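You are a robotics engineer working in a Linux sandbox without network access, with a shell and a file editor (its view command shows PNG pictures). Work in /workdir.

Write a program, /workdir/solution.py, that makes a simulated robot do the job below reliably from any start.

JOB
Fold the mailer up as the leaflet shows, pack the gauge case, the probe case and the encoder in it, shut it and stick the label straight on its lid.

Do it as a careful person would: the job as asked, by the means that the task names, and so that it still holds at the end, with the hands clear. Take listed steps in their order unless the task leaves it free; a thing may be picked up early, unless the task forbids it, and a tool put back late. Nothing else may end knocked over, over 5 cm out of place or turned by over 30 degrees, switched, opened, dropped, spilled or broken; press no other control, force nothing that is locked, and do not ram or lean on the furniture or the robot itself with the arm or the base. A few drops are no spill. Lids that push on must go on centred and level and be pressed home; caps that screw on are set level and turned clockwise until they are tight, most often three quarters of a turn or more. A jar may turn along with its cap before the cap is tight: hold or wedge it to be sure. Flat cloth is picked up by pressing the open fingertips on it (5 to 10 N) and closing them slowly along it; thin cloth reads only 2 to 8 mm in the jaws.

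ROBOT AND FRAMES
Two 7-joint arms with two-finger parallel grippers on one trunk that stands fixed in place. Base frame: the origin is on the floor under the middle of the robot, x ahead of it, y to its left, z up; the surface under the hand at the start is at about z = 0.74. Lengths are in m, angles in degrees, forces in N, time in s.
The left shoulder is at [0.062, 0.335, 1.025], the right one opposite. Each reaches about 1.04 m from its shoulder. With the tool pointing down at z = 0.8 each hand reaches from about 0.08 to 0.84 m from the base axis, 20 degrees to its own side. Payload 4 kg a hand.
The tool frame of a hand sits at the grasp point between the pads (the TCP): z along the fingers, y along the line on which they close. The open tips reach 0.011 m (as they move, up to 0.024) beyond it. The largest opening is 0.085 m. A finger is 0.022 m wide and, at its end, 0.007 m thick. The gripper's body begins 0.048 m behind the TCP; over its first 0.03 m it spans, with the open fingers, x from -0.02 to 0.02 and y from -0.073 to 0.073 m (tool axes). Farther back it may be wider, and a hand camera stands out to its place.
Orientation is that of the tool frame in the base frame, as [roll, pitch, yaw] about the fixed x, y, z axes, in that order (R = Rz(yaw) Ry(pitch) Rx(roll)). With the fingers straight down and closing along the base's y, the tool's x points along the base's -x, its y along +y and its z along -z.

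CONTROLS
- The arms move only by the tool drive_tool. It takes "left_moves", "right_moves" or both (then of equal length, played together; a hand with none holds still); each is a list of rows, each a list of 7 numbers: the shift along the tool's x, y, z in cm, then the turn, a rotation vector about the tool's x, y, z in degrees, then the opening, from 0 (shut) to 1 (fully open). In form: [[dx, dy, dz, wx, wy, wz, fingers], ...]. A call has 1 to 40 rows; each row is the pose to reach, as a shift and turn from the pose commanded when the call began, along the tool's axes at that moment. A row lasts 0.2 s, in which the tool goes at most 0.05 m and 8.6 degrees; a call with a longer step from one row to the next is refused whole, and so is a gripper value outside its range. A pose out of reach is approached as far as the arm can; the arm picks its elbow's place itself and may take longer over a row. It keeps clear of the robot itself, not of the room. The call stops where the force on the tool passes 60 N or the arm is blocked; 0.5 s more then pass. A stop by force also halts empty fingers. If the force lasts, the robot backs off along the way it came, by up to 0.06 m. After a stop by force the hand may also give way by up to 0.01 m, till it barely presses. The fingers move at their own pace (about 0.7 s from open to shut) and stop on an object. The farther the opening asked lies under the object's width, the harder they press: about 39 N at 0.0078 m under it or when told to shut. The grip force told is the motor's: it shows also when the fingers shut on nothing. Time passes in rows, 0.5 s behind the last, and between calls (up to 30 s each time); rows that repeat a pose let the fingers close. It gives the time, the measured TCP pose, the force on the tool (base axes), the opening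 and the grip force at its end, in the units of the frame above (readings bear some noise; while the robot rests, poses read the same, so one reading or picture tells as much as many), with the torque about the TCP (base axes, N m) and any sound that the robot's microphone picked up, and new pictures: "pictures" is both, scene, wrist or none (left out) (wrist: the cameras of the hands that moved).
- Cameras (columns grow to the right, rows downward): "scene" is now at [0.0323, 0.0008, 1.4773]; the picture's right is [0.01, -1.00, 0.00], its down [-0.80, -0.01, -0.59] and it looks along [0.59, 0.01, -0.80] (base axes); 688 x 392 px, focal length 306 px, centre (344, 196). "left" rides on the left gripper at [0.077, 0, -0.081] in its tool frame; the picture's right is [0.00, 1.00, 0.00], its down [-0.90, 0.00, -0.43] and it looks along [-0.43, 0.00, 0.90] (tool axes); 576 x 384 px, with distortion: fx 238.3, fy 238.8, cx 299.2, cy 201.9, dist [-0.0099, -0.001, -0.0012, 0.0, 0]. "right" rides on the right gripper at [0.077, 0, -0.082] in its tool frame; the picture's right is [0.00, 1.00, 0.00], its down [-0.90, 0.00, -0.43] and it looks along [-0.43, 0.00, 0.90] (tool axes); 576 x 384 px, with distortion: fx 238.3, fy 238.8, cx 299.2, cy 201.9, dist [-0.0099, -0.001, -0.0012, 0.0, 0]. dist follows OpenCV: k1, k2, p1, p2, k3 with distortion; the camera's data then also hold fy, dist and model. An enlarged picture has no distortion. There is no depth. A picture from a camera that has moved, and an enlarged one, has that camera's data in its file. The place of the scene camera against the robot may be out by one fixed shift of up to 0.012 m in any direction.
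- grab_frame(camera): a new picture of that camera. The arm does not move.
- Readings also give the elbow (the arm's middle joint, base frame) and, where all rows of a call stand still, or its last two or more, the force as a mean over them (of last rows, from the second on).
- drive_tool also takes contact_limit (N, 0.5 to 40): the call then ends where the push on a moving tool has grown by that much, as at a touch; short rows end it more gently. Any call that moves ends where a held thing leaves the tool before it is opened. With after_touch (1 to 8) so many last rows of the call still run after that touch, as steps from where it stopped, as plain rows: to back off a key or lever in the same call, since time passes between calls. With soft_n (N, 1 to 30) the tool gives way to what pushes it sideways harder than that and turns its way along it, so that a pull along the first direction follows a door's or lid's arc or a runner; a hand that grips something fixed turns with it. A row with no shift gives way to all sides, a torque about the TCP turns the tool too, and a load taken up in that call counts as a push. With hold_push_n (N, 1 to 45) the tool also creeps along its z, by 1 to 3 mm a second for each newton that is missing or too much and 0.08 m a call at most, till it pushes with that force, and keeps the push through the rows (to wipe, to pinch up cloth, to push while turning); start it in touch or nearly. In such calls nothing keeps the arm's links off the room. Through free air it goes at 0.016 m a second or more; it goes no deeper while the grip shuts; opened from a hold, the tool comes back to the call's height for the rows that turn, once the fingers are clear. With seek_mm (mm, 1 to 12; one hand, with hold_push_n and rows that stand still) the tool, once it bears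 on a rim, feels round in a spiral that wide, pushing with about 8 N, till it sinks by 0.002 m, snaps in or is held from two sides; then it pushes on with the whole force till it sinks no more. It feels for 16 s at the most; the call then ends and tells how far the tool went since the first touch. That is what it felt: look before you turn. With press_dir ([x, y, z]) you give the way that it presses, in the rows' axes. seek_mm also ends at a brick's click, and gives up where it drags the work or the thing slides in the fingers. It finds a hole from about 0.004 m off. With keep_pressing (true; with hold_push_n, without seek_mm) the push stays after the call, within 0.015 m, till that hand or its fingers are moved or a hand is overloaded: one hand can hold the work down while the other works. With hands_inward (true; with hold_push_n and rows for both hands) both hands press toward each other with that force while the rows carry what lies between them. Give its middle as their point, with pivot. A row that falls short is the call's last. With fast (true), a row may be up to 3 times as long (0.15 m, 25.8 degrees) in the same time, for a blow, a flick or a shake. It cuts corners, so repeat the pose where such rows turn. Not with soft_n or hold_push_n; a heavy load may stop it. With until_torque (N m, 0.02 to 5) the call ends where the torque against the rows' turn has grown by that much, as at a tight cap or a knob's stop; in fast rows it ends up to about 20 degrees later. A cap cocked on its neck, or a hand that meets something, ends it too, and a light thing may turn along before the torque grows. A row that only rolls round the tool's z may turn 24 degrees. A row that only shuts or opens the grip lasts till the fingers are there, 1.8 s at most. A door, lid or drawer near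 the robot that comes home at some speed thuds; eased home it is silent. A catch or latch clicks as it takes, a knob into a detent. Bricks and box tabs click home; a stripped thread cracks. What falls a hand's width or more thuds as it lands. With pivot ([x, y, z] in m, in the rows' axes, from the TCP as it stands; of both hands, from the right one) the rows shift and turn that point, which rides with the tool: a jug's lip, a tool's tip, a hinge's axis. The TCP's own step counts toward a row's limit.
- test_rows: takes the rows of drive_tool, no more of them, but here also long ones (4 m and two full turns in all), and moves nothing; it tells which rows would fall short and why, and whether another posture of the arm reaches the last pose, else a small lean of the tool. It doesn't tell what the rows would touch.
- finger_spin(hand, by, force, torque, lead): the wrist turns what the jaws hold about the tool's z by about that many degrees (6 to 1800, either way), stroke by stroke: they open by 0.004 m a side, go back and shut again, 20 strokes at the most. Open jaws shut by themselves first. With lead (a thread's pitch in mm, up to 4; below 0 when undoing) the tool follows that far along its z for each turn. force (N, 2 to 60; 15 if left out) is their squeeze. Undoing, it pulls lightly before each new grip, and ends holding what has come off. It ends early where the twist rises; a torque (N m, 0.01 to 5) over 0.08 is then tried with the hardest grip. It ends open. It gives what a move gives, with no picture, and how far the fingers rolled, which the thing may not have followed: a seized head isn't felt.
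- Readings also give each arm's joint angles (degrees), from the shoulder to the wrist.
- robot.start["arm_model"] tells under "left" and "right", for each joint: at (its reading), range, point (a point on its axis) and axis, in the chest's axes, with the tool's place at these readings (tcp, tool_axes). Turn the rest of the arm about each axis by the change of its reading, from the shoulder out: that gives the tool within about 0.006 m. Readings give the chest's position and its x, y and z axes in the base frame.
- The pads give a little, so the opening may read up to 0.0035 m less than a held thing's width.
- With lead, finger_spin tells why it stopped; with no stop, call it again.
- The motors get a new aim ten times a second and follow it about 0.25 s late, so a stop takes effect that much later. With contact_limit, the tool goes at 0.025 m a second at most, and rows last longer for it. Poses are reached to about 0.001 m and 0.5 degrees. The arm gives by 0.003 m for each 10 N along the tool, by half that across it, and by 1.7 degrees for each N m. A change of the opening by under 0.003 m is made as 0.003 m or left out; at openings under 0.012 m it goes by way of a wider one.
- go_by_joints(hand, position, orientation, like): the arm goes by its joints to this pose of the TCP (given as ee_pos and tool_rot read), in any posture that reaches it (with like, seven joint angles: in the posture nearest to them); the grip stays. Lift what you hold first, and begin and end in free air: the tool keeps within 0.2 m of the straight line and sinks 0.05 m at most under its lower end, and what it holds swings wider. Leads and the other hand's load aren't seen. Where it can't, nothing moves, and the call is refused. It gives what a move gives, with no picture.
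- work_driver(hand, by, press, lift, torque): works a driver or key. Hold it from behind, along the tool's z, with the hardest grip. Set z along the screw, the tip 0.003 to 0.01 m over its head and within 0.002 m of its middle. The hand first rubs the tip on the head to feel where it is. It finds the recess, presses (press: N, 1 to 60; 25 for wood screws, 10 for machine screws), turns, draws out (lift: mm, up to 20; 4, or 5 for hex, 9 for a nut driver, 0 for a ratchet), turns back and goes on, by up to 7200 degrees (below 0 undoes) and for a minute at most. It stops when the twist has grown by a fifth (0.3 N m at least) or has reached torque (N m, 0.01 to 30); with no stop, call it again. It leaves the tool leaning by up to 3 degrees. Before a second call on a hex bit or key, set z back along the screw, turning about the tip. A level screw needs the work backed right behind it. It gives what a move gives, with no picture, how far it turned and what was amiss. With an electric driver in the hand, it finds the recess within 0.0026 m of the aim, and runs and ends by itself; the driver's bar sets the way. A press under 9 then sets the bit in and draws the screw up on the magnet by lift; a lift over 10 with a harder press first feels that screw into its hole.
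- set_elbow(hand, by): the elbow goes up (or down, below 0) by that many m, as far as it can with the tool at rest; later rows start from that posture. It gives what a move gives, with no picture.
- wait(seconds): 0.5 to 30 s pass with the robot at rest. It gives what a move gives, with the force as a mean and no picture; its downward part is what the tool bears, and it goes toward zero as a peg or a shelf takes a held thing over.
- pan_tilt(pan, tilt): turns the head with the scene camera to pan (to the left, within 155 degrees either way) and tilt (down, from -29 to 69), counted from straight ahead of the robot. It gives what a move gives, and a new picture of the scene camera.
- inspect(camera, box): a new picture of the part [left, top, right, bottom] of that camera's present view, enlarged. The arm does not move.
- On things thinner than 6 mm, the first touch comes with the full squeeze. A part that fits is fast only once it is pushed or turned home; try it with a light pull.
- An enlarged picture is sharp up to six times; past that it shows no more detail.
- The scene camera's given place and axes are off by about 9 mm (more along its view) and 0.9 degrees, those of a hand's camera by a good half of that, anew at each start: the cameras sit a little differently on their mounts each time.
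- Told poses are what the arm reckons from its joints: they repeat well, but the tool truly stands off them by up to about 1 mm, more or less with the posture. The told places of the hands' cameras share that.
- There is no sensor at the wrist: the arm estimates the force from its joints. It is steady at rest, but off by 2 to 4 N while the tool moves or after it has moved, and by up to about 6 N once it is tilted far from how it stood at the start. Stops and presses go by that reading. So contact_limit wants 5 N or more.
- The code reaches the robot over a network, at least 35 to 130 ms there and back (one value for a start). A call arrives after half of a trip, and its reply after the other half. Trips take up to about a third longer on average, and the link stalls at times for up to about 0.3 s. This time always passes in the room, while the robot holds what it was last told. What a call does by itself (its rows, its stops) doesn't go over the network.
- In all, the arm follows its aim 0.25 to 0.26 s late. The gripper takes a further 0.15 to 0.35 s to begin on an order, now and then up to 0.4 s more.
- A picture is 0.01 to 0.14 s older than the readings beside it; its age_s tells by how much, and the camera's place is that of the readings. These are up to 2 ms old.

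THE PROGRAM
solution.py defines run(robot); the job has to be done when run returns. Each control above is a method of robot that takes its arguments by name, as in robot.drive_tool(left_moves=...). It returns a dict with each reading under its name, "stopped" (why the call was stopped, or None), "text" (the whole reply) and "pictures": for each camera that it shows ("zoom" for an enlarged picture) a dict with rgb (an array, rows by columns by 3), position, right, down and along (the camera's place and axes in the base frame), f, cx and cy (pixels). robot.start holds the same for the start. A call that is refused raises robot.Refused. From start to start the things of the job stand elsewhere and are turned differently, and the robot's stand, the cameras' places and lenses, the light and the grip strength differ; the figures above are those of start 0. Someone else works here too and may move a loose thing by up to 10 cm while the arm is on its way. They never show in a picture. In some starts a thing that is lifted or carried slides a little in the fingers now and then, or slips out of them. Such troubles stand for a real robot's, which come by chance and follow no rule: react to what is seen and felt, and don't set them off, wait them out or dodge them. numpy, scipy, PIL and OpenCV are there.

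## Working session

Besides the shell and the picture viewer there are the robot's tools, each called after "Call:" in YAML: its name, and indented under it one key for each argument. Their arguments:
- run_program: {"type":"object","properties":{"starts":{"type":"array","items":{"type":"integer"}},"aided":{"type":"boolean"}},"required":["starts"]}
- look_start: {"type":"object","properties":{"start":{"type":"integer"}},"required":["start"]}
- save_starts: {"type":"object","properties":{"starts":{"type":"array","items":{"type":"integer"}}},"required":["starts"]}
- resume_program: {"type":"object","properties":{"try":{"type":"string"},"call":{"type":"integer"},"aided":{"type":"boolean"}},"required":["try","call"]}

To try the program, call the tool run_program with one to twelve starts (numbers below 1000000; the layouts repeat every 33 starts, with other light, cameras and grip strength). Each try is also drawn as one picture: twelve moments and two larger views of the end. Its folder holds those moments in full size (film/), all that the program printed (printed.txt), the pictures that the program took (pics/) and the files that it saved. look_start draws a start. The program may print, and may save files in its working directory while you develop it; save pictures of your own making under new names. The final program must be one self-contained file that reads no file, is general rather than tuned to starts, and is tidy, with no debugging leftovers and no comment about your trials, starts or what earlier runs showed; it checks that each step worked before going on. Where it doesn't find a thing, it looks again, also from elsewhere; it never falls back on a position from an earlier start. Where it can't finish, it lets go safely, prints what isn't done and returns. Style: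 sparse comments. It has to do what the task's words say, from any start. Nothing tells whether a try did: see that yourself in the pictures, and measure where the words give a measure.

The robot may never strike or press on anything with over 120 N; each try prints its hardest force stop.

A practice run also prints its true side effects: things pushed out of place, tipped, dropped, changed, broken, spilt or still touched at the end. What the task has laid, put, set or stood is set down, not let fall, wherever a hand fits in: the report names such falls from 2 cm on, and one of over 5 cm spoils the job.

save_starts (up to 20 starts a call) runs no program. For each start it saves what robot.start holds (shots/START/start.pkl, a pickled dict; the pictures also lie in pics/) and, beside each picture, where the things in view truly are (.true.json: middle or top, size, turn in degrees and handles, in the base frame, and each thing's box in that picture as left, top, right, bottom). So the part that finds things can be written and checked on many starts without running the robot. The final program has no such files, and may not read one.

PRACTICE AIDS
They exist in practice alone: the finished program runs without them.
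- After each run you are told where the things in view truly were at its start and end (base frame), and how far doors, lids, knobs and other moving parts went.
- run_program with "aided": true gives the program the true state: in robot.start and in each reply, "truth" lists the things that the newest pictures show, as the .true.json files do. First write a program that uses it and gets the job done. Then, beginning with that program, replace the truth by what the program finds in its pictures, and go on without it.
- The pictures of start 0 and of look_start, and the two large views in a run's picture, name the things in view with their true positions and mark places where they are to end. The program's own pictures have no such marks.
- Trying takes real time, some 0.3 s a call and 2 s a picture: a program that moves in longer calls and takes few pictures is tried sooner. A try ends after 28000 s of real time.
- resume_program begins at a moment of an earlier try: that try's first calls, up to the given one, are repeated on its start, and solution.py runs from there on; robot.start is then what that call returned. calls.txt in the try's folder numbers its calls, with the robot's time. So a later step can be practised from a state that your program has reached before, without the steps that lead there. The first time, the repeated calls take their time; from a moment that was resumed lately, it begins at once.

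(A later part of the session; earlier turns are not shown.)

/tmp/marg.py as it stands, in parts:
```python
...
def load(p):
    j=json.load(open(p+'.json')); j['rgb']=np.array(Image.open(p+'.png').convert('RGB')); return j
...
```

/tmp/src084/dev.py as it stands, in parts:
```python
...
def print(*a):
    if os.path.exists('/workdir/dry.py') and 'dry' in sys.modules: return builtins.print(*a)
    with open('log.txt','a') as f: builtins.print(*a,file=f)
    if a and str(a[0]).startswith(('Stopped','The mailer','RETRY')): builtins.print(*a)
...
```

```bash
cd /workdir; python3 - <<'E'
import pickle, numpy as np
R=pickle.load(open('/tmp/marg.pk','rb'))
SC=(0.6,0.75,0.87,1,1.15,1.3,1.5,1.75,2,2.5)
for s,f,o in R:
    e=o['encoder']
    if any(len(x)>1 and x[1][0]>0.4 for x in e) or any((not x or x[0][0]<0.55) for x in e[2:7]):
        print(s,f.split('runs/')[1]); 
        for sc,x in zip(SC,e):
            if sc in (0.87,1,1.15,1.3,1.5): print('   ',sc,[tuple(np.round(y,2).tolist()) for y in x])
for s,f,o in R:
    e=o['gauge case']
    if not e[3] or e[3][0][0]<0.7: print('gauge',s,f,[round(x[0][0],2) if x else 0 for x in e])
E
```

```text
0 065_start0/pics/043_zoom
    0.87 [(0.86, 0.74, 0.43, 144.74), (0.67, 0.34, 0.35, 88.77), (0.53, 0.35, 0.46, 89.36), (0.12, 0.81, 0.63, 21.83)]
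    1 [(0.86, 0.74, 0.43, 144.73), (0.06, 0.81, 0.62, 14.69)]
    1.15 [(0.82, 0.74, 0.43, 144.72), (0.06, 0.81, 0.62, 14.47)]
    1.3 [(0.86, 0.74, 0.43, 146.46), (0.22, 0.8, 0.61, 15.06)]
    1.5 [(0.64, 0.74, 0.43, 143.5), (0.06, 0.81, 0.62, 14.81)]
2 065_start2/pics/044_zoom
    0.87 [(0.81, 0.72, 0.51, 81.69), (0.24, 0.8, 0.62, 40.07)]
    1 [(0.81, 0.72, 0.51, 80.75), (0.59, 0.35, 0.48, 89.52), (0.24, 0.8, 0.62, 40.33)]
    1.15 [(0.86, 0.72, 0.51, 81.06), (0.28, 0.81, 0.62, 40.31)]
    1.3 [(0.76, 0.71, 0.51, 77.98), (0.25, 0.8, 0.62, 174.54)]
    1.5 [(0.67, 0.71, 0.51, 79.78), (0.25, 0.8, 0.62, 175.37)]
5 065_start5/pics/041_zoom
    0.87 [(0.77, 0.83, 0.37, 89.04), (0.56, 0.4, 0.05, 90.26), (0.19, 0.8, 0.62, 33.1)]
    1 [(0.77, 0.83, 0.37, 89.15), (0.56, 0.4, 0.05, 90.51), (0.12, 0.8, 0.62, 32.78)]
    1.15 [(0.77, 0.83, 0.37, 89.08), (0.56, 0.4, 0.05, 90.33), (0.1, 0.8, 0.62, -0.33)]
    1.3 [(0.82, 0.82, 0.37, 87.54), (0.56, 0.4, 0.05, 90.36), (0.09, 0.8, 0.62, 175.92)]
    1.5 [(0.82, 0.82, 0.37, 87.52), (0.14, 0.8, 0.62, 175.96)]
6 071_start6/pics/038_zoom
    0.87 [(0.82, 0.75, 0.35, 138.06), (0.35, 0.84, 0.64, 38.74)]
    1 [(0.86, 0.75, 0.35, 138.07), (0.28, 0.83, 0.64, 40.22)]
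    1.15 [(0.91, 0.75, 0.35, 137.75), (0.28, 0.83, 0.64, 40.14)]
    1.3 [(0.95, 0.75, 0.35, 138.86), (0.28, 0.83, 0.64, 40.31)]
    1.5 [(0.86, 0.75, 0.35, 138.65), (0.35, 0.84, 0.64, 38.6)]
9 066_start9/pics/040_zoom
    0.87 [(0.65, 0.85, 0.2, 157.85), (0.24, 0.8, 0.62, 40.04)]
    1 [(0.65, 0.39, 0.32, 90.93), (0.65, 0.85, 0.2, 157.96), (0.55, 0.39, 0.49, 91.22), (0.17, 0.81, 0.63, 42.62)]
    1.15 [(0.71, 0.85, 0.2, 158.94), (0.35, 0.8, 0.62, 175.71)]
    1.3 [(0.76, 0.85, 0.2, 158.46), (0.35, 0.8, 0.62, 175.74)]
    1.5 [(0.82, 0.85, 0.2, 158.44), (0.3, 0.79, 0.62, 176.93)]
10 066_start10/pics/041_zoom
    0.87 [(0.92, 0.53, 0.4, 69.88)]
    1 [(1.0, 0.53, 0.4, 69.59)]
    1.15 [(1.0, 0.53, 0.4, 69.68)]
    1.3 [(1.0, 0.53, 0.4, 69.73)]
    1.5 [(0.96, 0.53, 0.4, 69.97)]
12 066_start12/pics/039_zoom
    0.87 [(0.86, 0.66, 0.42, 10.37), (0.59, 0.4, 0.49, 89.63), (0.24, 0.81, 0.62, 40.76)]
    1 [(0.86, 0.66, 0.42, 10.45), (0.29, 0.81, 0.62, 40.0)]
    1.15 [(0.86, 0.66, 0.42, 10.43), (0.25, 0.81, 0.62, 0.55)]
    1.3 [(0.86, 0.66, 0.42, 10.54), (0.45, 0.8, 0.62, 5.24)]
    1.5 [(0.76, 0.65, 0.42, 13.76), (0.45, 0.8, 0.62, 4.74)]
13 063_start13/pics/046_zoom
    0.87 [(0.33, 0.65, 0.29, 121.5), (0.12, 0.77, 0.63, 25.02)]
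    1 [(0.29, 0.65, 0.29, 122.11), (0.12, 0.77, 0.63, 23.83)]
    1.15 [(0.75, 0.66, 0.3, 4.45), (0.19, 0.77, 0.63, 27.54)]
    1.3 [(0.75, 0.66, 0.3, 4.0), (0.4, 0.75, 0.62, 1.78)]
    1.5 [(0.75, 0.66, 0.3, 3.9), (0.33, 0.76, 0.62, 18.09), (0.13, 0.57, 0.44, 159.38)]
14 066_start14/pics/047_zoom
    0.87 [(0.93, 0.56, 0.38, 131.48), (0.58, 0.41, 0.46, 88.44), (0.28, 0.82, 0.63, 42.75)]
    1 [(1.0, 0.56, 0.38, 131.3), (0.22, 0.81, 0.64, 48.09)]
    1.15 [(1.0, 0.56, 0.38, 131.37), (0.28, 0.81, 0.64, 48.0)]
    1.3 [(1.0, 0.56, 0.38, 131.16), (0.28, 0.81, 0.64, 48.05)]
    1.5 [(0.96, 0.56, 0.38, 132.05), (0.33, 0.81, 0.64, 41.25)]
16 067_start16/pics/042_zoom
    0.87 [(0.79, 0.51, 0.25, 137.67), (0.45, 0.32, 0.4, 80.84), (0.31, 0.83, 0.62, 38.95)]
    1 [(0.79, 0.51, 0.25, 137.56), (0.42, 0.32, 0.26, 80.6), (0.21, 0.82, 0.62, 0.31)]
    1.15 [(0.79, 0.51, 0.25, 138.16), (0.42, 0.32, 0.27, 80.96), (0.19, 0.83, 0.63, 28.01)]
    1.3 [(0.79, 0.51, 0.25, 138.1), (0.75, 0.32, 0.27, 89.48), (0.25, 0.82, 0.62, 0.62)]
    1.5 [(0.75, 0.32, 0.26, 89.61), (0.71, 0.51, 0.25, 137.14), (0.4, 0.82, 0.62, 0.66)]
19 071_start19/pics/042_zoom
    0.87 [(0.75, 0.7, 0.24, 5.63)]
    1 [(0.77, 0.34, 0.48, 90.33), (0.75, 0.7, 0.24, 5.06)]
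    1.15 [(0.75, 0.7, 0.24, 4.99)]
    1.3 [(0.75, 0.7, 0.24, 5.0)]
    1.5 [(0.75, 0.7, 0.24, 4.98)]
20 073_start20/pics/059_zoom
    0.87 [(0.9, 0.84, 0.28, 146.41), (0.77, 0.36, 0.42, 87.95), (0.77, 0.36, 0.15, 88.36)]
    1 [(0.9, 0.84, 0.28, 148.04)]
    1.15 [(0.8, 0.84, 0.28, 146.38), (0.35, 0.81, 0.65, 41.92)]
    1.3 [(0.85, 0.84, 0.28, 147.61), (0.28, 0.81, 0.64, 47.8)]
    1.5 [(0.83, 0.84, 0.28, 150.4), (0.41, 0.81, 0.65, 41.75)]
21 074_start21/pics/042_zoom
    0.87 [(0.75, 0.74, 0.27, 38.56)]
    1 [(0.9, 0.74, 0.27, 44.41), (0.71, 0.35, 0.44, 91.57), (0.62, 0.36, 0.22, 91.19)]
    1.15 [(1.0, 0.74, 0.27, 43.13)]
    1.3 [(1.0, 0.74, 0.26, 40.76)]
    1.5 [(1.0, 0.74, 0.27, 41.18)]
22 074_start22/pics/042_zoom
    0.87 [(1.0, 0.78, 0.42, 23.77), (0.83, 0.32, 0.33, 84.67), (0.25, 0.84, 0.63, 39.49)]
    1 [(1.0, 0.78, 0.42, 23.9), (0.75, 0.32, 0.33, 84.42), (0.19, 0.84, 0.63, 39.78)]
    1.15 [(1.0, 0.78, 0.42, 22.7), (0.75, 0.32, 0.33, 88.88), (0.38, 0.83, 0.63, 39.83)]
    1.3 [(1.0, 0.78, 0.42, 22.55), (0.75, 0.32, 0.33, 88.67), (0.38, 0.83, 0.63, 39.94)]
    1.5 [(1.0, 0.78, 0.42, 23.83), (0.75, 0.32, 0.34, 87.94), (0.44, 0.83, 0.63, 38.27)]
23 074_start23/pics/042_zoom
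    0.87 [(0.96, 0.61, 0.46, 167.57), (0.24, 0.79, 0.63, 26.54)]
    1 [(1.0, 0.61, 0.46, 166.19), (0.17, 0.79, 0.63, 25.55)]
    1.15 [(1.0, 0.61, 0.46, 166.5), (0.22, 0.79, 0.63, 26.92)]
    1.3 [(1.0, 0.61, 0.46, 166.19), (0.28, 0.79, 0.63, 24.77)]
    1.5 [(1.0, 0.61, 0.46, 165.96), (0.2, 0.79, 0.62, -0.93)]
26 075_start26/pics/041_zoom
    0.87 [(0.81, 0.87, 0.36, 115.97), (0.25, 0.79, 0.63, 32.99)]
    1 [(0.94, 0.87, 0.36, 115.97), (0.12, 0.79, 0.63, 24.77)]
    1.15 [(0.88, 0.87, 0.36, 115.96), (0.18, 0.79, 0.63, 23.05)]
    1.3 [(0.88, 0.87, 0.36, 115.46), (0.25, 0.78, 0.62, 6.77)]
    1.5 [(0.94, 0.87, 0.36, 115.38), (0.22, 0.78, 0.62, 23.65)]
27 075_start27/pics/044_zoom
    0.87 [(0.69, 0.34, 0.46, 92.6), (0.5, 0.85, 0.35, 120.26), (0.33, 0.77, 0.62, 42.09)]
    1 [(0.71, 0.86, 0.35, 161.8), (0.69, 0.34, 0.46, 92.02), (0.33, 0.77, 0.62, 42.27)]
    1.15 [(0.71, 0.86, 0.35, 161.19), (0.69, 0.34, 0.47, 91.77), (0.33, 0.77, 0.62, 42.24)]
    1.3 [(0.76, 0.86, 0.35, 161.56), (0.69, 0.34, 0.48, 91.25), (0.33, 0.77, 0.63, 43.05)]
    1.5 [(0.82, 0.86, 0.35, 160.74), (0.69, 0.34, 0.46, 92.74), (0.28, 0.76, 0.63, 47.16)]
28 080_start28/pics/045_zoom
    0.87 [(0.88, 0.54, 0.45, 89.83), (0.71, 0.36, 0.33, 90.13), (0.22, 0.81, 0.64, 48.02)]
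    1 [(0.88, 0.54, 0.45, 89.91), (0.71, 0.36, 0.33, 90.12), (0.28, 0.81, 0.64, 47.05)]
    1.15 [(0.88, 0.54, 0.45, 90.05), (0.33, 0.81, 0.64, 47.51)]
    1.3 [(0.88, 0.54, 0.45, 89.91), (0.33, 0.81, 0.64, 45.64)]
    1.5 [(0.88, 0.54, 0.45, 90.3), (0.33, 0.8, 0.64, 44.58)]
30 075_start30/pics/044_zoom
    0.87 [(0.77, 0.64, 0.39, 154.88)]
    1 [(0.82, 0.64, 0.39, 155.01)]
    1.15 [(0.82, 0.64, 0.39, 155.45)]
    1.3 [(0.82, 0.64, 0.39, 155.25)]
    1.5 [(0.86, 0.64, 0.39, 154.82)]
31 075_start31/pics/041_zoom
    0.87 [(0.9, 0.69, 0.36, 157.74), (0.69, 0.32, 0.42, 90.67), (0.31, 0.83, 0.62, 39.94)]
    1 [(0.85, 0.69, 0.36, 158.71), (0.69, 0.32, 0.41, 91.71), (0.31, 0.83, 0.62, 39.51)]
    1.15 [(0.85, 0.69, 0.36, 158.89), (0.69, 0.32, 0.41, 91.68), (0.11, 0.84, 0.62, 0.33)]
    1.3 [(1.0, 0.69, 0.36, 159.06), (0.77, 0.32, 0.41, 91.39), (0.32, 0.82, 0.62, -0.1)]
    1.5 [(1.0, 0.69, 0.36, 159.26), (0.77, 0.32, 0.43, 90.47), (0.37, 0.82, 0.62, 1.02)]
32 075_start32/pics/036_zoom
    0.87 [(0.86, 0.61, 0.34, 0.48), (0.31, 0.85, 0.62, 38.52)]
    1 [(0.86, 0.61, 0.34, 0.34), (0.73, 0.38, 0.49, 88.76), (0.31, 0.85, 0.62, 38.76)]
    1.15 [(0.86, 0.61, 0.34, 0.57), (0.31, 0.85, 0.62, 38.75)]
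    1.3 [(0.86, 0.61, 0.34, 0.52), (0.31, 0.85, 0.62, 38.71)]
    1.5 [(0.86, 0.61, 0.34, 0.35), (0.31, 0.85, 0.62, 39.45)]
35 079_start35/pics/044_zoom
    0.87 [(1.0, 0.73, 0.49, 82.19), (0.69, 0.36, 0.4, 89.87), (0.17, 0.83, 0.62, 16.99)]
    1 [(1.0, 0.73, 0.5, 82.58), (0.69, 0.36, 0.4, 89.71), (0.11, 0.83, 0.61, 16.3)]
    1.15 [(0.9, 0.73, 0.49, 82.4), (0.64, 0.36, 0.42, 89.13)]
    1.3 [(0.86, 0.73, 0.49, 83.51), (0.69, 0.36, 0.43, 89.64)]
    1.5 [(0.68, 0.73, 0.49, 87.08)]
40 072_start40/pics/042_zoom
    0.87 [(0.69, 0.86, 0.11, 58.84)]
    1 [(0.75, 0.86, 0.11, 59.42)]
    1.15 [(0.81, 0.86, 0.11, 59.28)]
    1.3 [(0.81, 0.86, 0.11, 59.93)]
    1.5 [(0.81, 0.86, 0.11, 60.36)]
42 072_start42/pics/041_zoom
    0.87 [(0.71, 0.87, 0.21, 158.89)]
    1 [(0.76, 0.87, 0.21, 158.63), (0.61, 0.4, 0.34, 91.45), (0.53, 0.41, 0.51, 90.52)]
    1.15 [(0.76, 0.87, 0.21, 159.1)]
    1.3 [(0.88, 0.87, 0.21, 158.79)]
    1.5 [(0.82, 0.87, 0.21, 158.65)]
49 072_start49/pics/042_zoom
    0.87 [(0.89, 0.49, 0.23, 137.2), (0.25, 0.8, 0.62, 40.28)]
    1 [(0.89, 0.49, 0.23, 136.99), (0.38, 0.8, 0.62, 41.97)]
    1.15 [(0.89, 0.49, 0.23, 137.28), (0.42, 0.8, 0.63, 2.25)]
    1.3 [(0.89, 0.49, 0.23, 137.63), (0.22, 0.8, 0.62, 176.14)]
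    1.5 [(0.89, 0.49, 0.23, 137.29), (0.28, 0.8, 0.62, 176.06)]
50 079_start50/pics/040_zoom
    0.87 [(0.89, 0.77, 0.11, 25.0), (0.13, 0.32, 0.3, 60.42), (0.06, 0.84, 0.62, 19.48)]
    1 [(0.89, 0.77, 0.11, 24.9), (0.07, 0.32, 0.28, 60.24), (0.06, 0.84, 0.62, 15.3)]
    1.15 [(0.89, 0.77, 0.11, 24.99), (0.19, 0.84, 0.62, 15.21), (0.17, 0.31, 0.27, 60.45)]
    1.3 [(0.78, 0.77, 0.11, 24.86), (0.17, 0.31, 0.29, 60.88), (0.11, 0.83, 0.61, 1.38)]
    1.5 [(0.76, 0.77, 0.11, 27.56), (0.16, 0.83, 0.61, 0.7), (0.07, 0.32, 0.28, 119.65)]
57 079_start57/pics/044_zoom
    0.87 [(0.69, 0.53, 0.38, 43.29)]
    1 [(0.69, 0.53, 0.38, 43.48)]
    1.15 [(0.69, 0.53, 0.38, 43.42)]
    1.3 [(0.69, 0.53, 0.38, 43.31)]
    1.5 [(0.69, 0.53, 0.38, 43.31)]
59 080_start59/pics/042_zoom
    0.87 [(0.88, 0.89, 0.36, 115.29), (0.31, 0.8, 0.62, 29.8)]
    1 [(0.88, 0.89, 0.36, 115.26), (0.75, 0.34, 0.41, 92.05), (0.12, 0.82, 0.63, 23.49)]
    1.15 [(0.94, 0.89, 0.36, 115.99), (0.77, 0.34, 0.38, 90.41), (0.2, 0.81, 0.62, 4.69)]
    1.3 [(0.94, 0.89, 0.36, 116.19), (0.69, 0.34, 0.37, 90.68), (0.1, 0.82, 0.62, 5.08)]
    1.5 [(0.81, 0.89, 0.36, 119.96), (0.77, 0.34, 0.39, 90.6), (0.1, 0.82, 0.62, 5.28)]
60 080_start60/pics/044_zoom
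    0.87 [(0.88, 0.89, 0.33, 158.66), (0.06, 0.83, 0.63, 14.49)]
    1 [(1.0, 0.89, 0.33, 160.01), (0.31, 0.83, 0.63, 35.37)]
    1.15 [(1.0, 0.89, 0.33, 160.38), (0.77, 0.36, 0.43, 88.1), (0.19, 0.83, 0.63, 26.52)]
    1.3 [(1.0, 0.89, 0.33, 160.01), (0.6, 0.36, 0.48, 89.8), (0.22, 0.82, 0.62, 15.91)]
    1.5 [(1.0, 0.89, 0.33, 160.08), (0.67, 0.36, 0.49, 89.73), (0.11, 0.83, 0.62, 15.78)]
62 080_start62/pics/044_zoom
    0.87 [(0.95, 0.63, 0.42, 168.16), (0.12, 0.82, 0.63, 20.75)]
    1 [(1.0, 0.63, 0.42, 168.44), (0.06, 0.82, 0.63, 21.63)]
    1.15 [(1.0, 0.63, 0.42, 169.24), (0.11, 0.82, 0.62, 0.68)]
    1.3 [(1.0, 0.63, 0.42, 169.14), (0.05, 0.83, 0.61, 0.41)]
    1.5 [(1.0, 0.63, 0.42, 168.93)]
63 080_start63/pics/044_zoom
    0.87 [(0.77, 0.66, 0.42, 157.88), (0.35, 0.78, 0.63, 42.24)]
    1 [(0.82, 0.66, 0.42, 157.03), (0.35, 0.78, 0.63, 42.38)]
    1.15 [(0.86, 0.66, 0.42, 156.78), (0.29, 0.79, 0.63, 42.32)]
    1.3 [(0.86, 0.66, 0.42, 156.66), (0.35, 0.78, 0.63, 42.13)]
    1.5 [(0.77, 0.66, 0.42, 156.42), (0.29, 0.78, 0.63, 42.34)]
100 081_start100/pics/042_zoom
    0.87 [(0.69, 0.33, 0.46, 90.31), (0.6, 0.77, 0.16, 82.65), (0.17, 0.78, 0.63, 15.31)]
    1 [(0.69, 0.33, 0.36, 90.12), (0.65, 0.77, 0.16, 81.1), (0.11, 0.78, 0.62, 22.92)]
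    1.15 [(0.69, 0.33, 0.36, 90.34), (0.68, 0.77, 0.16, 79.05), (0.22, 0.78, 0.63, 17.74)]
    1.3 [(0.69, 0.33, 0.36, 89.91), (0.68, 0.77, 0.16, 79.37), (0.24, 0.84, 0.28, 109.45), (0.06, 0.78, 0.62, 18.51)]
    1.5 [(0.7, 0.77, 0.16, 81.58), (0.69, 0.33, 0.36, 89.85), (0.35, 0.84, 0.28, 111.79), (0.17, 0.77, 0.63, 22.57)]
101 081_start101/pics/044_zoom
    0.87 [(0.95, 0.7, 0.51, 83.32), (0.64, 0.34, 0.41, 90.61), (0.31, 0.8, 0.62, 39.78)]
    1 [(1.0, 0.7, 0.51, 82.47), (0.71, 0.34, 0.41, 89.64), (0.29, 0.8, 0.62, 39.98)]
    1.15 [(0.95, 0.7, 0.51, 82.89), (0.64, 0.34, 0.4, 90.47), (0.25, 0.8, 0.62, 38.85)]
    1.3 [(0.9, 0.7, 0.51, 85.99), (0.32, 0.79, 0.62, 176.76)]
    1.5 [(0.73, 0.7, 0.51, 89.4), (0.37, 0.79, 0.62, 177.61)]
104 081_start104/pics/041_zoom
    0.87 [(0.68, 0.82, 0.37, 90.17), (0.53, 0.4, 0.03, 90.61), (0.33, 0.79, 0.61, 41.29)]
    1 [(0.68, 0.82, 0.37, 88.59), (0.62, 0.4, 0.05, 90.34), (0.28, 0.79, 0.63, 40.33)]
    1.15 [(0.68, 0.82, 0.37, 88.76), (0.62, 0.4, 0.06, 89.62), (0.2, 0.79, 0.62, 0.17)]
    1.3 [(0.73, 0.82, 0.37, 90.39), (0.53, 0.4, 0.02, 91.11), (0.3, 0.78, 0.62, 0.16)]
    1.5 [(0.68, 0.82, 0.37, 90.34), (0.53, 0.4, 0.02, 90.98), (0.32, 0.78, 0.62, 175.98)]
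106 081_start106/pics/041_zoom
    0.87 [(0.79, 0.8, 0.08, 60.38), (0.64, 0.33, 0.18, 90.1), (0.11, 0.77, 0.62, 20.47)]
    1 [(0.84, 0.8, 0.08, 61.92), (0.22, 0.77, 0.62, 20.98)]
    1.15 [(0.84, 0.8, 0.08, 62.03), (0.11, 0.78, 0.62, 20.76)]
    1.3 [(0.84, 0.8, 0.08, 61.85), (0.28, 0.76, 0.62, 17.69)]
    1.5 [(0.89, 0.8, 0.08, 60.86), (0.22, 0.77, 0.62, 18.28)]
107 081_start107/pics/044_zoom
    0.87 [(0.7, 0.82, 0.4, 84.49)]
    1 [(0.55, 0.82, 0.4, 78.71)]
    1.15 [(0.58, 0.81, 0.4, 70.17), (0.1, 0.65, 0.45, 55.78)]
    1.3 [(0.5, 0.81, 0.4, 68.82)]
    1.5 [(0.12, 0.92, 0.26, 75.08)]
108 081_start108/pics/042_zoom
    0.87 [(0.76, 0.88, 0.2, 159.18), (0.58, 0.4, 0.5, 88.21), (0.47, 0.4, 0.31, 89.55)]
    1 [(0.82, 0.88, 0.2, 159.86)]
    1.15 [(0.82, 0.88, 0.2, 157.65)]
    1.3 [(0.88, 0.88, 0.2, 159.83)]
    1.5 [(0.88, 0.88, 0.2, 159.63)]
109 081_start109/pics/041_zoom
    0.87 [(0.83, 0.36, 0.34, 89.96), (0.77, 0.52, 0.35, 68.87)]
    1 [(0.77, 0.52, 0.35, 69.03)]
    1.15 [(0.77, 0.52, 0.35, 69.02)]
    1.3 [(0.77, 0.52, 0.35, 69.05)]
    1.5 [(0.88, 0.52, 0.35, 68.79)]
210 082_start210/pics/039_zoom
    0.87 [(0.73, 0.42, 0.55, 89.86), (0.65, 0.68, 0.44, 10.31)]
    1 [(0.7, 0.68, 0.44, 6.8)]
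    1.15 [(0.65, 0.68, 0.44, 10.32)]
    1.3 [(0.6, 0.68, 0.44, 10.3)]
    1.5 [(0.6, 0.68, 0.44, 11.24)]
212 082_start212/pics/050_zoom
    0.87 [(0.86, 0.54, 0.37, 132.3), (0.73, 0.39, 0.41, 89.9), (0.24, 0.78, 0.62, 177.0)]
    1 [(0.83, 0.54, 0.37, 132.23), (0.35, 0.78, 0.62, 1.14)]
    1.15 [(0.83, 0.54, 0.37, 132.7), (0.35, 0.78, 0.62, 0.02)]
    1.3 [(0.83, 0.54, 0.37, 132.79), (0.35, 0.78, 0.62, 1.06)]
    1.5 [(0.83, 0.54, 0.37, 132.44), (0.32, 0.78, 0.62, 175.4)]
213 082_start213/pics/041_zoom
    0.87 [(0.87, 0.82, 0.2, 7.39)]
    1 [(0.67, 0.82, 0.2, 183.46)]
    1.15 [(0.53, 0.82, 0.2, 176.73)]
    1.3 [(0.29, 0.82, 0.19, 152.2)]
    1.5 [(0.42, 0.81, 0.19, 137.64)]
218 082_start218/pics/060_zoom
    0.87 [(1.0, 0.82, 0.25, 149.3)]
    1 [(1.0, 0.82, 0.25, 148.94)]
    1.15 [(0.83, 0.82, 0.25, 150.34)]
    1.3 [(0.68, 0.82, 0.25, 149.78)]
    1.5 [(0.5, 0.81, 0.24, 150.82), (0.09, 0.68, 0.31, 59.86)]
219 082_start219/pics/042_zoom
    0.87 [(0.9, 0.74, 0.25, 42.59), (0.69, 0.36, 0.56, 91.37), (0.38, 0.82, 0.64, 38.52)]
    1 [(0.95, 0.74, 0.25, 40.33), (0.38, 0.82, 0.64, 38.96)]
    1.15 [(1.0, 0.74, 0.25, 40.14), (0.38, 0.82, 0.64, 38.43)]
    1.3 [(1.0, 0.74, 0.25, 39.78), (0.41, 0.82, 0.63, 44.14)]
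    1.5 [(1.0, 0.74, 0.25, 40.02), (0.29, 0.82, 0.64, 44.87)]
224 084_start224/pics/042_zoom
    0.87 [(0.81, 0.9, 0.35, 113.32), (0.69, 0.35, 0.38, 91.09), (0.2, 0.81, 0.62, 3.37)]
    1 [(0.81, 0.9, 0.35, 115.28), (0.69, 0.35, 0.39, 91.59), (0.1, 0.82, 0.62, 0.57)]
    1.15 [(0.88, 0.9, 0.35, 115.24), (0.69, 0.35, 0.39, 92.07), (0.25, 0.81, 0.63, 24.61)]
    1.3 [(0.88, 0.9, 0.35, 115.21), (0.77, 0.35, 0.37, 91.02), (0.4, 0.81, 0.62, 1.64)]
    1.5 [(0.88, 0.9, 0.35, 115.19), (0.69, 0.35, 0.38, 90.47), (0.4, 0.81, 0.62, 2.0)]
225 084_start225/pics/044_zoom
    0.87 [(0.72, 0.86, 0.33, 161.84), (0.06, 0.8, 0.62, 20.26)]
    1 [(0.78, 0.86, 0.33, 162.05), (0.06, 0.8, 0.62, 20.51)]
    1.15 [(0.83, 0.86, 0.33, 158.94), (0.75, 0.34, 0.48, 90.45), (0.28, 0.79, 0.62, 21.98)]
    1.3 [(0.83, 0.86, 0.33, 160.57), (0.75, 0.34, 0.48, 90.59), (0.06, 0.8, 0.62, 19.91)]
    1.5 [(0.89, 0.86, 0.33, 161.59), (0.75, 0.34, 0.46, 90.76), (0.06, 0.8, 0.63, 18.9)]
226 084_start226/pics/042_zoom
    0.87 [(0.81, 0.56, 0.42, 90.81), (0.69, 0.38, 0.31, 89.58)]
    1 [(0.81, 0.56, 0.42, 90.82), (0.69, 0.38, 0.32, 89.37)]
    1.15 [(0.81, 0.56, 0.42, 90.95), (0.69, 0.38, 0.32, 89.28)]
    1.3 [(0.85, 0.56, 0.42, 90.74), (0.69, 0.38, 0.3, 89.49)]
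    1.5 [(0.88, 0.56, 0.42, 90.73), (0.69, 0.38, 0.31, 89.47)]
227 084_start227/pics/044_zoom
    0.87 [(1.0, 0.63, 0.44, 169.89)]
    1 [(1.0, 0.63, 0.44, 170.0)]
    1.15 [(1.0, 0.63, 0.44, 170.05)]
    1.3 [(1.0, 0.63, 0.44, 169.86), (0.09, 0.66, 0.48, 158.9)]
    1.5 [(0.35, 0.81, 0.65, 51.14)]
229 084_start229/pics/044_zoom
    0.87 [(0.9, 0.69, 0.34, 156.6), (0.45, 0.31, 0.43, 82.25), (0.16, 0.84, 0.62, 0.46)]
    1 [(0.9, 0.69, 0.34, 156.38), (0.11, 0.84, 0.62, 1.05), (0.09, 0.31, 0.42, 119.38)]
    1.15 [(0.9, 0.69, 0.34, 156.36), (0.16, 0.83, 0.62, 0.51), (0.09, 0.31, 0.41, 119.38)]
    1.3 [(0.9, 0.69, 0.34, 156.63), (0.47, 0.82, 0.62, 2.56), (0.09, 0.31, 0.41, 119.39)]
    1.5 [(0.95, 0.69, 0.34, 157.03), (0.42, 0.82, 0.62, 1.95), (0.08, 0.32, 0.42, 119.81)]
230 084_start230/pics/045_zoom
    0.87 [(0.82, 0.57, 0.34, 0.13), (0.77, 0.35, 0.5, 90.19), (0.69, 0.34, 0.16, 89.58), (0.24, 0.8, 0.62, 39.8)]
    1 [(0.82, 0.57, 0.34, 0.12), (0.24, 0.8, 0.63, 40.25)]
    1.15 [(0.82, 0.57, 0.34, 0.26), (0.21, 0.8, 0.62, 175.0)]
    1.3 [(0.82, 0.57, 0.34, 0.29), (0.35, 0.79, 0.62, 176.9)]
    1.5 [(0.68, 0.57, 0.34, 0.27), (0.42, 0.79, 0.62, 175.9)]
232 085_start232/pics/041_zoom
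    0.87 [(0.77, 0.36, 0.39, 89.99), (0.74, 0.81, 0.15, 77.81)]
    1 [(0.77, 0.36, 0.35, 88.64), (0.74, 0.81, 0.15, 79.65)]
    1.15 [(0.69, 0.36, 0.35, 88.56), (0.68, 0.81, 0.15, 79.32)]
    1.3 [(0.69, 0.36, 0.34, 88.75), (0.68, 0.81, 0.15, 79.01)]
    1.5 [(0.69, 0.36, 0.34, 89.14), (0.68, 0.81, 0.15, 79.37)]
233 085_start233/pics/044_zoom
    0.87 [(0.73, 0.73, 0.49, 82.77), (0.69, 0.36, 0.39, 90.43)]
    1 [(0.81, 0.73, 0.49, 82.7), (0.77, 0.36, 0.42, 90.16)]
    1.15 [(0.71, 0.73, 0.49, 81.64), (0.69, 0.36, 0.39, 90.35)]
    1.3 [(0.69, 0.36, 0.39, 90.34), (0.59, 0.73, 0.49, 88.08)]
    1.5 [(0.69, 0.36, 0.39, 90.39), (0.68, 0.73, 0.49, 86.21)]
234 085_start234/pics/041_zoom
    0.87 [(0.73, 0.62, 0.25, 127.25), (0.31, 0.81, 0.62, 40.15)]
    1 [(0.77, 0.62, 0.25, 127.31), (0.25, 0.81, 0.62, 40.09)]
    1.15 [(0.82, 0.62, 0.25, 126.82), (0.31, 0.81, 0.62, 39.38), (0.14, 0.31, 0.2, 119.28)]
    1.3 [(0.82, 0.62, 0.25, 126.91), (0.75, 0.31, 0.21, 88.34), (0.26, 0.8, 0.62, 175.78)]
    1.5 [(0.83, 0.31, 0.2, 88.5), (0.82, 0.62, 0.25, 126.88), (0.37, 0.8, 0.62, 175.19)]
236 085_start236/pics/041_zoom
    0.87 [(0.73, 0.83, 0.37, 88.84), (0.59, 0.4, 0.02, 90.68), (0.28, 0.8, 0.63, 41.96)]
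    1 [(0.68, 0.83, 0.37, 88.67), (0.67, 0.4, 0.06, 89.59), (0.18, 0.79, 0.63, 175.47)]
    1.15 [(0.68, 0.83, 0.37, 88.68), (0.67, 0.4, 0.04, 89.8), (0.32, 0.79, 0.62, 176.68)]
    1.3 [(0.73, 0.83, 0.37, 87.58), (0.67, 0.4, 0.04, 89.8), (0.19, 0.79, 0.62, 175.6)]
    1.5 [(0.77, 0.83, 0.37, 88.58), (0.67, 0.4, 0.05, 90.02), (0.29, 0.79, 0.62, 174.84)]
237 085_start237/pics/038_zoom
    0.87 [(0.91, 0.72, 0.34, 136.2), (0.67, 0.4, 0.5, 89.97), (0.1, 0.8, 0.62, 0.41)]
    1 [(0.91, 0.72, 0.34, 136.09), (0.2, 0.8, 0.62, -0.68)]
    1.15 [(0.91, 0.72, 0.34, 136.06), (0.25, 0.79, 0.62, 0.32)]
    1.3 [(0.91, 0.72, 0.34, 136.0), (0.15, 0.8, 0.62, 4.66)]
    1.5 [(0.91, 0.72, 0.34, 135.69), (0.15, 0.8, 0.62, 5.17)]
238 085_start238/pics/041_zoom
    0.87 [(0.76, 0.84, 0.1, 59.08)]
    1 [(0.82, 0.85, 0.1, 59.61)]
    1.15 [(0.82, 0.85, 0.1, 60.19), (0.77, 0.36, 0.45, 90.77)]
    1.3 [(0.82, 0.85, 0.1, 59.67), (0.69, 0.36, 0.46, 90.17)]
    1.5 [(0.88, 0.85, 0.1, 59.94)]
239 085_start239/pics/044_zoom
    0.87 [(0.75, 0.84, 0.39, 88.38)]
    1 [(0.82, 0.84, 0.39, 87.38)]
    1.15 [(0.82, 0.84, 0.39, 87.34), (0.46, 0.32, 0.36, 83.2)]
    1.3 [(0.94, 0.84, 0.39, 87.8), (0.75, 0.32, 0.34, 83.99)]
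    1.5 [(0.94, 0.84, 0.39, 88.05), (0.75, 0.32, 0.34, 88.75)]
243 086_start243/pics/038_zoom
    0.87 [(0.78, 0.63, 0.42, 8.2), (0.14, 0.79, 0.62, 175.37)]
    1 [(0.65, 0.63, 0.42, 8.94), (0.27, 0.78, 0.63, 176.71)]
    1.15 [(0.7, 0.63, 0.42, 8.22), (0.18, 0.79, 0.62, 174.58), (0.11, 0.84, 0.37, 131.0)]
    1.3 [(0.65, 0.63, 0.42, 10.06), (0.32, 0.78, 0.62, 172.67), (0.1, 0.83, 0.36, 131.06)]
    1.5 [(0.52, 0.63, 0.42, 15.41), (0.32, 0.78, 0.63, 176.3), (0.11, 0.83, 0.36, 61.58)]
244 086_start244/pics/044_zoom
    0.87 [(0.9, 0.69, 0.31, 4.88)]
    1 [(0.85, 0.69, 0.31, 4.39)]
    1.15 [(0.85, 0.69, 0.31, 4.48)]
    1.3 [(0.85, 0.69, 0.31, 4.59), (0.29, 0.79, 0.64, 46.44)]
    1.5 [(0.8, 0.69, 0.31, 4.72), (0.41, 0.79, 0.64, 44.63)]
245 086_start245/pics/050_zoom
    0.87 [(0.75, 0.54, 0.38, 130.34), (0.59, 0.39, 0.39, 89.48), (0.18, 0.78, 0.62, 175.45)]
    1 [(0.89, 0.54, 0.38, 130.99), (0.36, 0.78, 0.62, 177.03)]
    1.15 [(0.86, 0.54, 0.38, 130.6), (0.32, 0.78, 0.62, 175.25)]
    1.3 [(0.82, 0.54, 0.38, 130.31), (0.27, 0.78, 0.62, 177.12)]
    1.5 [(0.64, 0.54, 0.38, 130.87), (0.33, 0.78, 0.62, 176.24)]
246 086_start246/pics/041_zoom
    0.87 [(0.87, 0.83, 0.21, 9.03), (0.12, 0.81, 0.63, 23.98)]
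    1 [(0.87, 0.83, 0.21, 9.41), (0.3, 0.79, 0.62, 0.94)]
    1.15 [(0.73, 0.83, 0.21, 7.75), (0.35, 0.79, 0.62, 0.94)]
    1.3 [(0.67, 0.83, 0.21, 11.9), (0.31, 0.79, 0.62, 29.22)]
    1.5 [(0.5, 0.83, 0.21, 32.74), (0.3, 0.79, 0.62, 1.18)]
251 086_start251/pics/060_zoom
    0.87 [(0.9, 0.85, 0.27, 147.48), (0.19, 0.84, 0.62, 32.15)]
    1 [(1.0, 0.85, 0.27, 148.99), (0.77, 0.37, 0.29, 89.12), (0.31, 0.84, 0.63, 34.59)]
    1.15 [(0.95, 0.85, 0.27, 148.95), (0.06, 0.85, 0.63, 19.58)]
    1.3 [(0.9, 0.86, 0.27, 149.03), (0.18, 0.84, 0.63, 20.5)]
    1.5 [(0.84, 0.85, 0.27, 149.94), (0.18, 0.84, 0.63, 20.53)]
252 086_start252/pics/042_zoom
    0.87 [(0.71, 0.33, 0.47, 90.69), (0.7, 0.7, 0.24, 42.96)]
    1 [(0.75, 0.7, 0.24, 40.74)]
    1.15 [(0.75, 0.7, 0.24, 40.73)]
    1.3 [(0.75, 0.7, 0.24, 41.68)]
    1.5 [(0.75, 0.7, 0.24, 42.23), (0.26, 0.56, 0.48, 138.1)]
253 086_start253/pics/041_zoom
    0.87 [(1.0, 0.73, 0.4, 25.03)]
    1 [(1.0, 0.73, 0.4, 23.9)]
    1.15 [(0.94, 0.73, 0.4, 21.31)]
    1.3 [(0.75, 0.73, 0.4, 23.69)]
    1.5 [(0.45, 0.73, 0.4, 1.82)]
299 095_start299/pics/044_zoom
    0.87 [(0.68, 0.71, 0.5, 83.89), (0.06, 0.81, 0.63, 22.64)]
    1 [(0.77, 0.35, 0.41, 88.28), (0.73, 0.71, 0.5, 83.69), (0.11, 0.81, 0.63, 19.85)]
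    1.15 [(0.77, 0.35, 0.41, 88.34), (0.5, 0.71, 0.5, 86.19), (0.17, 0.81, 0.63, 21.19)]
    1.3 [(0.69, 0.35, 0.41, 90.53), (0.45, 0.71, 0.5, 86.43), (0.06, 0.81, 0.63, 19.42)]
    1.5 [(0.83, 0.35, 0.41, 90.41), (0.59, 0.71, 0.5, 83.48), (0.17, 0.81, 0.62, 15.27)]
306 095_start306/pics/040_zoom
    0.87 [(0.89, 0.87, 0.2, 157.17), (0.33, 0.81, 0.64, 40.58)]
    1 [(0.89, 0.87, 0.2, 157.43), (0.56, 0.41, 0.49, 87.87), (0.22, 0.81, 0.64, 48.4)]
    1.15 [(0.88, 0.87, 0.2, 158.45), (0.22, 0.81, 0.64, 48.22)]
    1.3 [(0.88, 0.87, 0.2, 158.27), (0.22, 0.81, 0.64, 48.44)]
    1.5 [(0.88, 0.87, 0.2, 158.14), (0.28, 0.81, 0.64, 48.34)]
316 095_start316/pics/049_zoom
    0.87 [(0.36, 0.71, 0.24, 154.23)]
    1 [(0.75, 0.71, 0.24, 4.19)]
    1.15 [(0.75, 0.71, 0.24, 3.77)]
    1.3 [(0.75, 0.71, 0.24, 3.97)]
    1.5 [(0.75, 0.71, 0.24, 3.88)]
317 095_start317/pics/062_zoom
    0.87 [(0.9, 0.82, 0.27, 147.53), (0.67, 0.35, 0.44, 89.77), (0.11, 0.82, 0.62, 15.84)]
    1 [(0.9, 0.82, 0.27, 148.41), (0.67, 0.35, 0.4, 88.26), (0.11, 0.82, 0.62, 15.02)]
    1.15 [(0.9, 0.82, 0.27, 147.4), (0.06, 0.82, 0.62, 14.81)]
    1.3 [(0.85, 0.82, 0.27, 148.15), (0.11, 0.82, 0.62, 16.15)]
    1.5 [(0.75, 0.82, 0.27, 146.33), (0.06, 0.82, 0.62, 14.61)]
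325 095_start325/pics/042_zoom
    0.87 [(0.81, 0.53, 0.43, 90.94), (0.69, 0.35, 0.33, 89.94), (0.06, 0.81, 0.63, 13.64)]
    1 [(0.81, 0.53, 0.43, 90.97), (0.69, 0.35, 0.33, 89.85), (0.06, 0.81, 0.62, 14.76)]
    1.15 [(0.81, 0.53, 0.43, 90.86), (0.69, 0.35, 0.33, 89.85), (0.06, 0.81, 0.62, 14.57)]
    1.3 [(0.81, 0.53, 0.43, 90.83), (0.69, 0.35, 0.33, 89.87), (0.06, 0.81, 0.62, 14.6)]
    1.5 [(0.85, 0.53, 0.43, 90.83), (0.69, 0.35, 0.33, 89.8), (0.11, 0.8, 0.62, 15.18)]
326 095_start326/pics/042_zoom
    0.87 [(0.91, 0.61, 0.43, 170.14), (0.31, 0.78, 0.62, 41.97)]
    1 [(0.91, 0.61, 0.43, 170.27), (0.29, 0.77, 0.62, 43.93)]
    1.15 [(0.91, 0.61, 0.43, 170.14), (0.22, 0.77, 0.62, 169.75)]
    1.3 [(0.91, 0.61, 0.43, 170.06), (0.42, 0.77, 0.63, 0.12)]
    1.5 [(0.86, 0.61, 0.43, 170.94), (0.37, 0.77, 0.63, -0.3), (0.35, 0.62, 0.51, 141.16), (0.0, 0.9, 0.39, 135.0)]
327 095_start327/pics/044_zoom
    0.87 [(0.9, 0.68, 0.4, 157.02), (0.55, 0.31, 0.39, 82.42)]
    1 [(0.86, 0.68, 0.4, 156.26), (0.82, 0.31, 0.39, 84.58)]
    1.15 [(0.86, 0.68, 0.4, 156.43), (0.82, 0.31, 0.39, 84.23)]
    1.3 [(0.82, 0.68, 0.4, 156.34), (0.58, 0.32, 0.4, 83.38)]
    1.5 [(0.82, 0.68, 0.4, 156.23), (0.64, 0.31, 0.39, 83.58)]
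330 096_start330/pics/045_zoom
    0.87 [(0.76, 0.75, 0.44, 147.07), (0.29, 0.8, 0.62, 39.8)]
    1 [(0.77, 0.75, 0.44, 145.58), (0.31, 0.8, 0.62, 39.97)]
    1.15 [(0.82, 0.75, 0.44, 144.82), (0.25, 0.8, 0.63, 38.47)]
    1.3 [(0.68, 0.75, 0.44, 144.01), (0.21, 0.8, 0.63, 174.36)]
    1.5 [(0.59, 0.75, 0.44, 144.46), (0.32, 0.79, 0.63, 177.09)]
331 096_start331/pics/044_zoom
    0.87 [(0.75, 0.36, 0.33, 90.03), (0.74, 0.81, 0.14, 81.96)]
    1 [(0.75, 0.36, 0.33, 89.99), (0.7, 0.81, 0.14, 79.81)]
    1.15 [(0.75, 0.36, 0.32, 89.57), (0.7, 0.81, 0.14, 79.43)]
    1.3 [(0.75, 0.36, 0.34, 89.95), (0.7, 0.81, 0.14, 79.69)]
    1.5 [(0.85, 0.81, 0.14, 80.2), (0.75, 0.36, 0.33, 90.03)]
332 096_start332/pics/044_zoom
    0.87 [(0.95, 0.72, 0.53, 83.09)]
    1 [(1.0, 0.72, 0.53, 82.82)]
    1.15 [(1.0, 0.72, 0.53, 82.85), (0.6, 0.35, 0.47, 90.02)]
    1.3 [(1.0, 0.72, 0.53, 82.73)]
    1.5 [(0.9, 0.72, 0.53, 85.97)]
334 096_start334/pics/044_zoom
    0.87 [(0.79, 0.52, 0.59, 69.87), (0.06, 0.84, 0.62, 16.7)]
    1 [(0.83, 0.52, 0.59, 69.89), (0.06, 0.84, 0.62, 23.43)]
    1.15 [(0.83, 0.52, 0.59, 70.01), (0.69, 0.32, 0.46, 88.95), (0.12, 0.84, 0.63, 22.64)]
    1.3 [(0.71, 0.32, 0.46, 88.03), (0.71, 0.52, 0.59, 69.94)]
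    1.5 [(0.71, 0.32, 0.46, 88.29), (0.58, 0.52, 0.59, 69.62)]
335 096_start335/pics/041_zoom
    0.87 [(0.81, 0.87, 0.37, 88.07), (0.67, 0.42, 0.05, 89.13), (0.29, 0.85, 0.62, 39.19)]
    1 [(0.85, 0.87, 0.37, 88.23), (0.6, 0.42, 0.04, 88.98), (0.29, 0.85, 0.62, 38.83)]
    1.15 [(0.85, 0.87, 0.37, 88.21), (0.67, 0.42, 0.05, 88.71), (0.29, 0.85, 0.62, 39.02)]
    1.3 [(0.81, 0.87, 0.37, 88.05), (0.6, 0.42, 0.04, 88.79), (0.28, 0.84, 0.62, 39.59)]
    1.5 [(0.85, 0.87, 0.37, 88.43), (0.67, 0.42, 0.05, 88.63), (0.25, 0.84, 0.62, 172.55)]
336 096_start336/pics/039_zoom
    0.87 [(0.86, 0.72, 0.34, 136.95), (0.33, 0.8, 0.62, 40.27)]
    1 [(0.86, 0.72, 0.34, 137.2), (0.33, 0.8, 0.62, 40.93)]
    1.15 [(0.86, 0.72, 0.34, 137.24), (0.33, 0.8, 0.62, 42.46)]
    1.3 [(0.86, 0.72, 0.34, 137.05), (0.33, 0.8, 0.63, 41.1)]
    1.5 [(0.82, 0.72, 0.34, 137.11), (0.29, 0.79, 0.63, 37.63)]
337 096_start337/pics/041_zoom
    0.87 [(0.71, 0.88, 0.08, 59.35), (0.38, 0.86, 0.64, 38.5)]
    1 [(0.72, 0.88, 0.08, 59.23), (0.67, 0.38, 0.38, 89.7), (0.38, 0.86, 0.63, 38.38)]
    1.15 [(0.72, 0.88, 0.08, 59.05), (0.31, 0.86, 0.63, 37.95)]
    1.3 [(0.76, 0.88, 0.08, 59.46), (0.38, 0.86, 0.63, 38.03)]
    1.5 [(0.78, 0.88, 0.08, 59.53), (0.38, 0.86, 0.64, 37.86)]
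338 096_start338/pics/044_zoom
    0.87 [(0.7, 0.81, 0.4, 87.03)]
    1 [(0.8, 0.81, 0.4, 89.15)]
    1.15 [(0.8, 0.81, 0.4, 87.34)]
    1.3 [(0.8, 0.81, 0.4, 88.96), (0.1, 0.31, 0.29, 118.96)]
    1.5 [(0.75, 0.81, 0.4, 88.86), (0.17, 0.31, 0.24, 119.72)]
339 096_start339/pics/042_zoom
    0.87 [(0.36, 0.87, 0.2, 34.45)]
    1 [(0.82, 0.86, 0.2, 158.77)]
    1.15 [(0.88, 0.86, 0.2, 158.46)]
    1.3 [(0.88, 0.86, 0.2, 157.15)]
    1.5 [(0.88, 0.86, 0.2, 158.53)]
340 096_start340/pics/042_zoom
    0.87 [(0.96, 0.53, 0.39, 69.44), (0.73, 0.36, 0.5, 87.05)]
    1 [(1.0, 0.53, 0.39, 68.99)]
    1.15 [(1.0, 0.53, 0.39, 68.9)]
    1.3 [(1.0, 0.53, 0.39, 68.94)]
    1.5 [(1.0, 0.53, 0.39, 68.91), (0.22, 0.57, 0.53, 7.03)]
341 097_start341/pics/045_zoom
    0.87 [(0.81, 0.85, 0.22, 79.66), (0.05, 0.83, 0.62, -0.03)]
    1 [(0.81, 0.85, 0.22, 82.64), (0.13, 0.31, 0.19, 55.42), (0.11, 0.83, 0.62, 0.72)]
    1.15 [(0.81, 0.85, 0.22, 82.91), (0.12, 0.32, 0.21, 55.31), (0.11, 0.83, 0.62, 0.68)]
    1.3 [(0.81, 0.85, 0.22, 83.06), (0.06, 0.32, 0.2, 55.34), (0.06, 0.83, 0.62, 5.62)]
    1.5 [(0.81, 0.85, 0.22, 81.23), (0.47, 0.81, 0.61, 0.74), (0.12, 0.32, 0.22, 54.66)]
342 097_start342/pics/038_zoom
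    0.87 [(0.75, 0.64, 0.42, 9.56), (0.06, 0.8, 0.63, 20.26)]
    1 [(0.67, 0.39, 0.34, 88.76), (0.58, 0.64, 0.42, 9.96), (0.11, 0.8, 0.62, 13.99)]
    1.15 [(0.58, 0.64, 0.42, 12.94), (0.15, 0.8, 0.62, 9.27)]
    1.3 [(0.5, 0.64, 0.42, 10.65), (0.15, 0.79, 0.63, 14.93), (0.1, 0.87, 0.36, 133.9)]
    1.5 [(0.11, 0.85, 0.36, 105.72), (0.1, 0.8, 0.62, 9.97)]
348 097_start348/pics/039_zoom
    0.87 []
    1 []
    1.15 [(0.64, 0.75, 0.17, 88.12), (0.59, 0.41, 0.49, 88.0)]
    1.3 [(0.73, 0.75, 0.17, 94.1), (0.65, 0.41, 0.49, 88.06), (0.07, 0.4, 0.04, 113.97)]
    1.5 [(0.82, 0.75, 0.17, 89.09)]
351 097_start351/pics/041_zoom
    0.87 [(0.95, 0.73, 0.25, 40.64), (0.77, 0.35, 0.31, 90.82)]
    1 [(1.0, 0.73, 0.25, 40.25)]
    1.15 [(1.0, 0.73, 0.25, 40.33)]
    1.3 [(1.0, 0.73, 0.25, 40.57), (0.29, 0.79, 0.64, 45.9)]
    1.5 [(1.0, 0.73, 0.25, 40.16), (0.29, 0.79, 0.64, 42.63)]
352 097_start352/pics/041_zoom
    0.87 [(0.83, 0.32, 0.27, 89.65), (0.81, 0.79, 0.41, 23.85)]
    1 [(0.94, 0.79, 0.41, 24.11)]
    1.15 [(0.88, 0.79, 0.41, 20.29)]
    1.3 [(0.81, 0.79, 0.41, 22.27), (0.33, 0.86, 0.65, 56.59)]
    1.5 [(0.81, 0.79, 0.41, 19.19), (0.27, 0.86, 0.65, 56.69)]
gauge 57 /workdir/runs/079_start57/pics/044_zoom [0.54, 0.64, 0.51, 0.54, 0.56, 0.53, 0.53, 0.64, 0.64, 0.77]
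gauge 332 /workdir/runs/096_start332/pics/044_zoom [0.9, 0.87, 0.94, 0, 0, 0, 0, 0, 0, 0.0]
gauge 337 /workdir/runs/096_start337/pics/041_zoom [0.66, 0.72, 0.72, 0.62, 0.69, 0.66, 0.66, 0.66, 0.69, 0.56]
```

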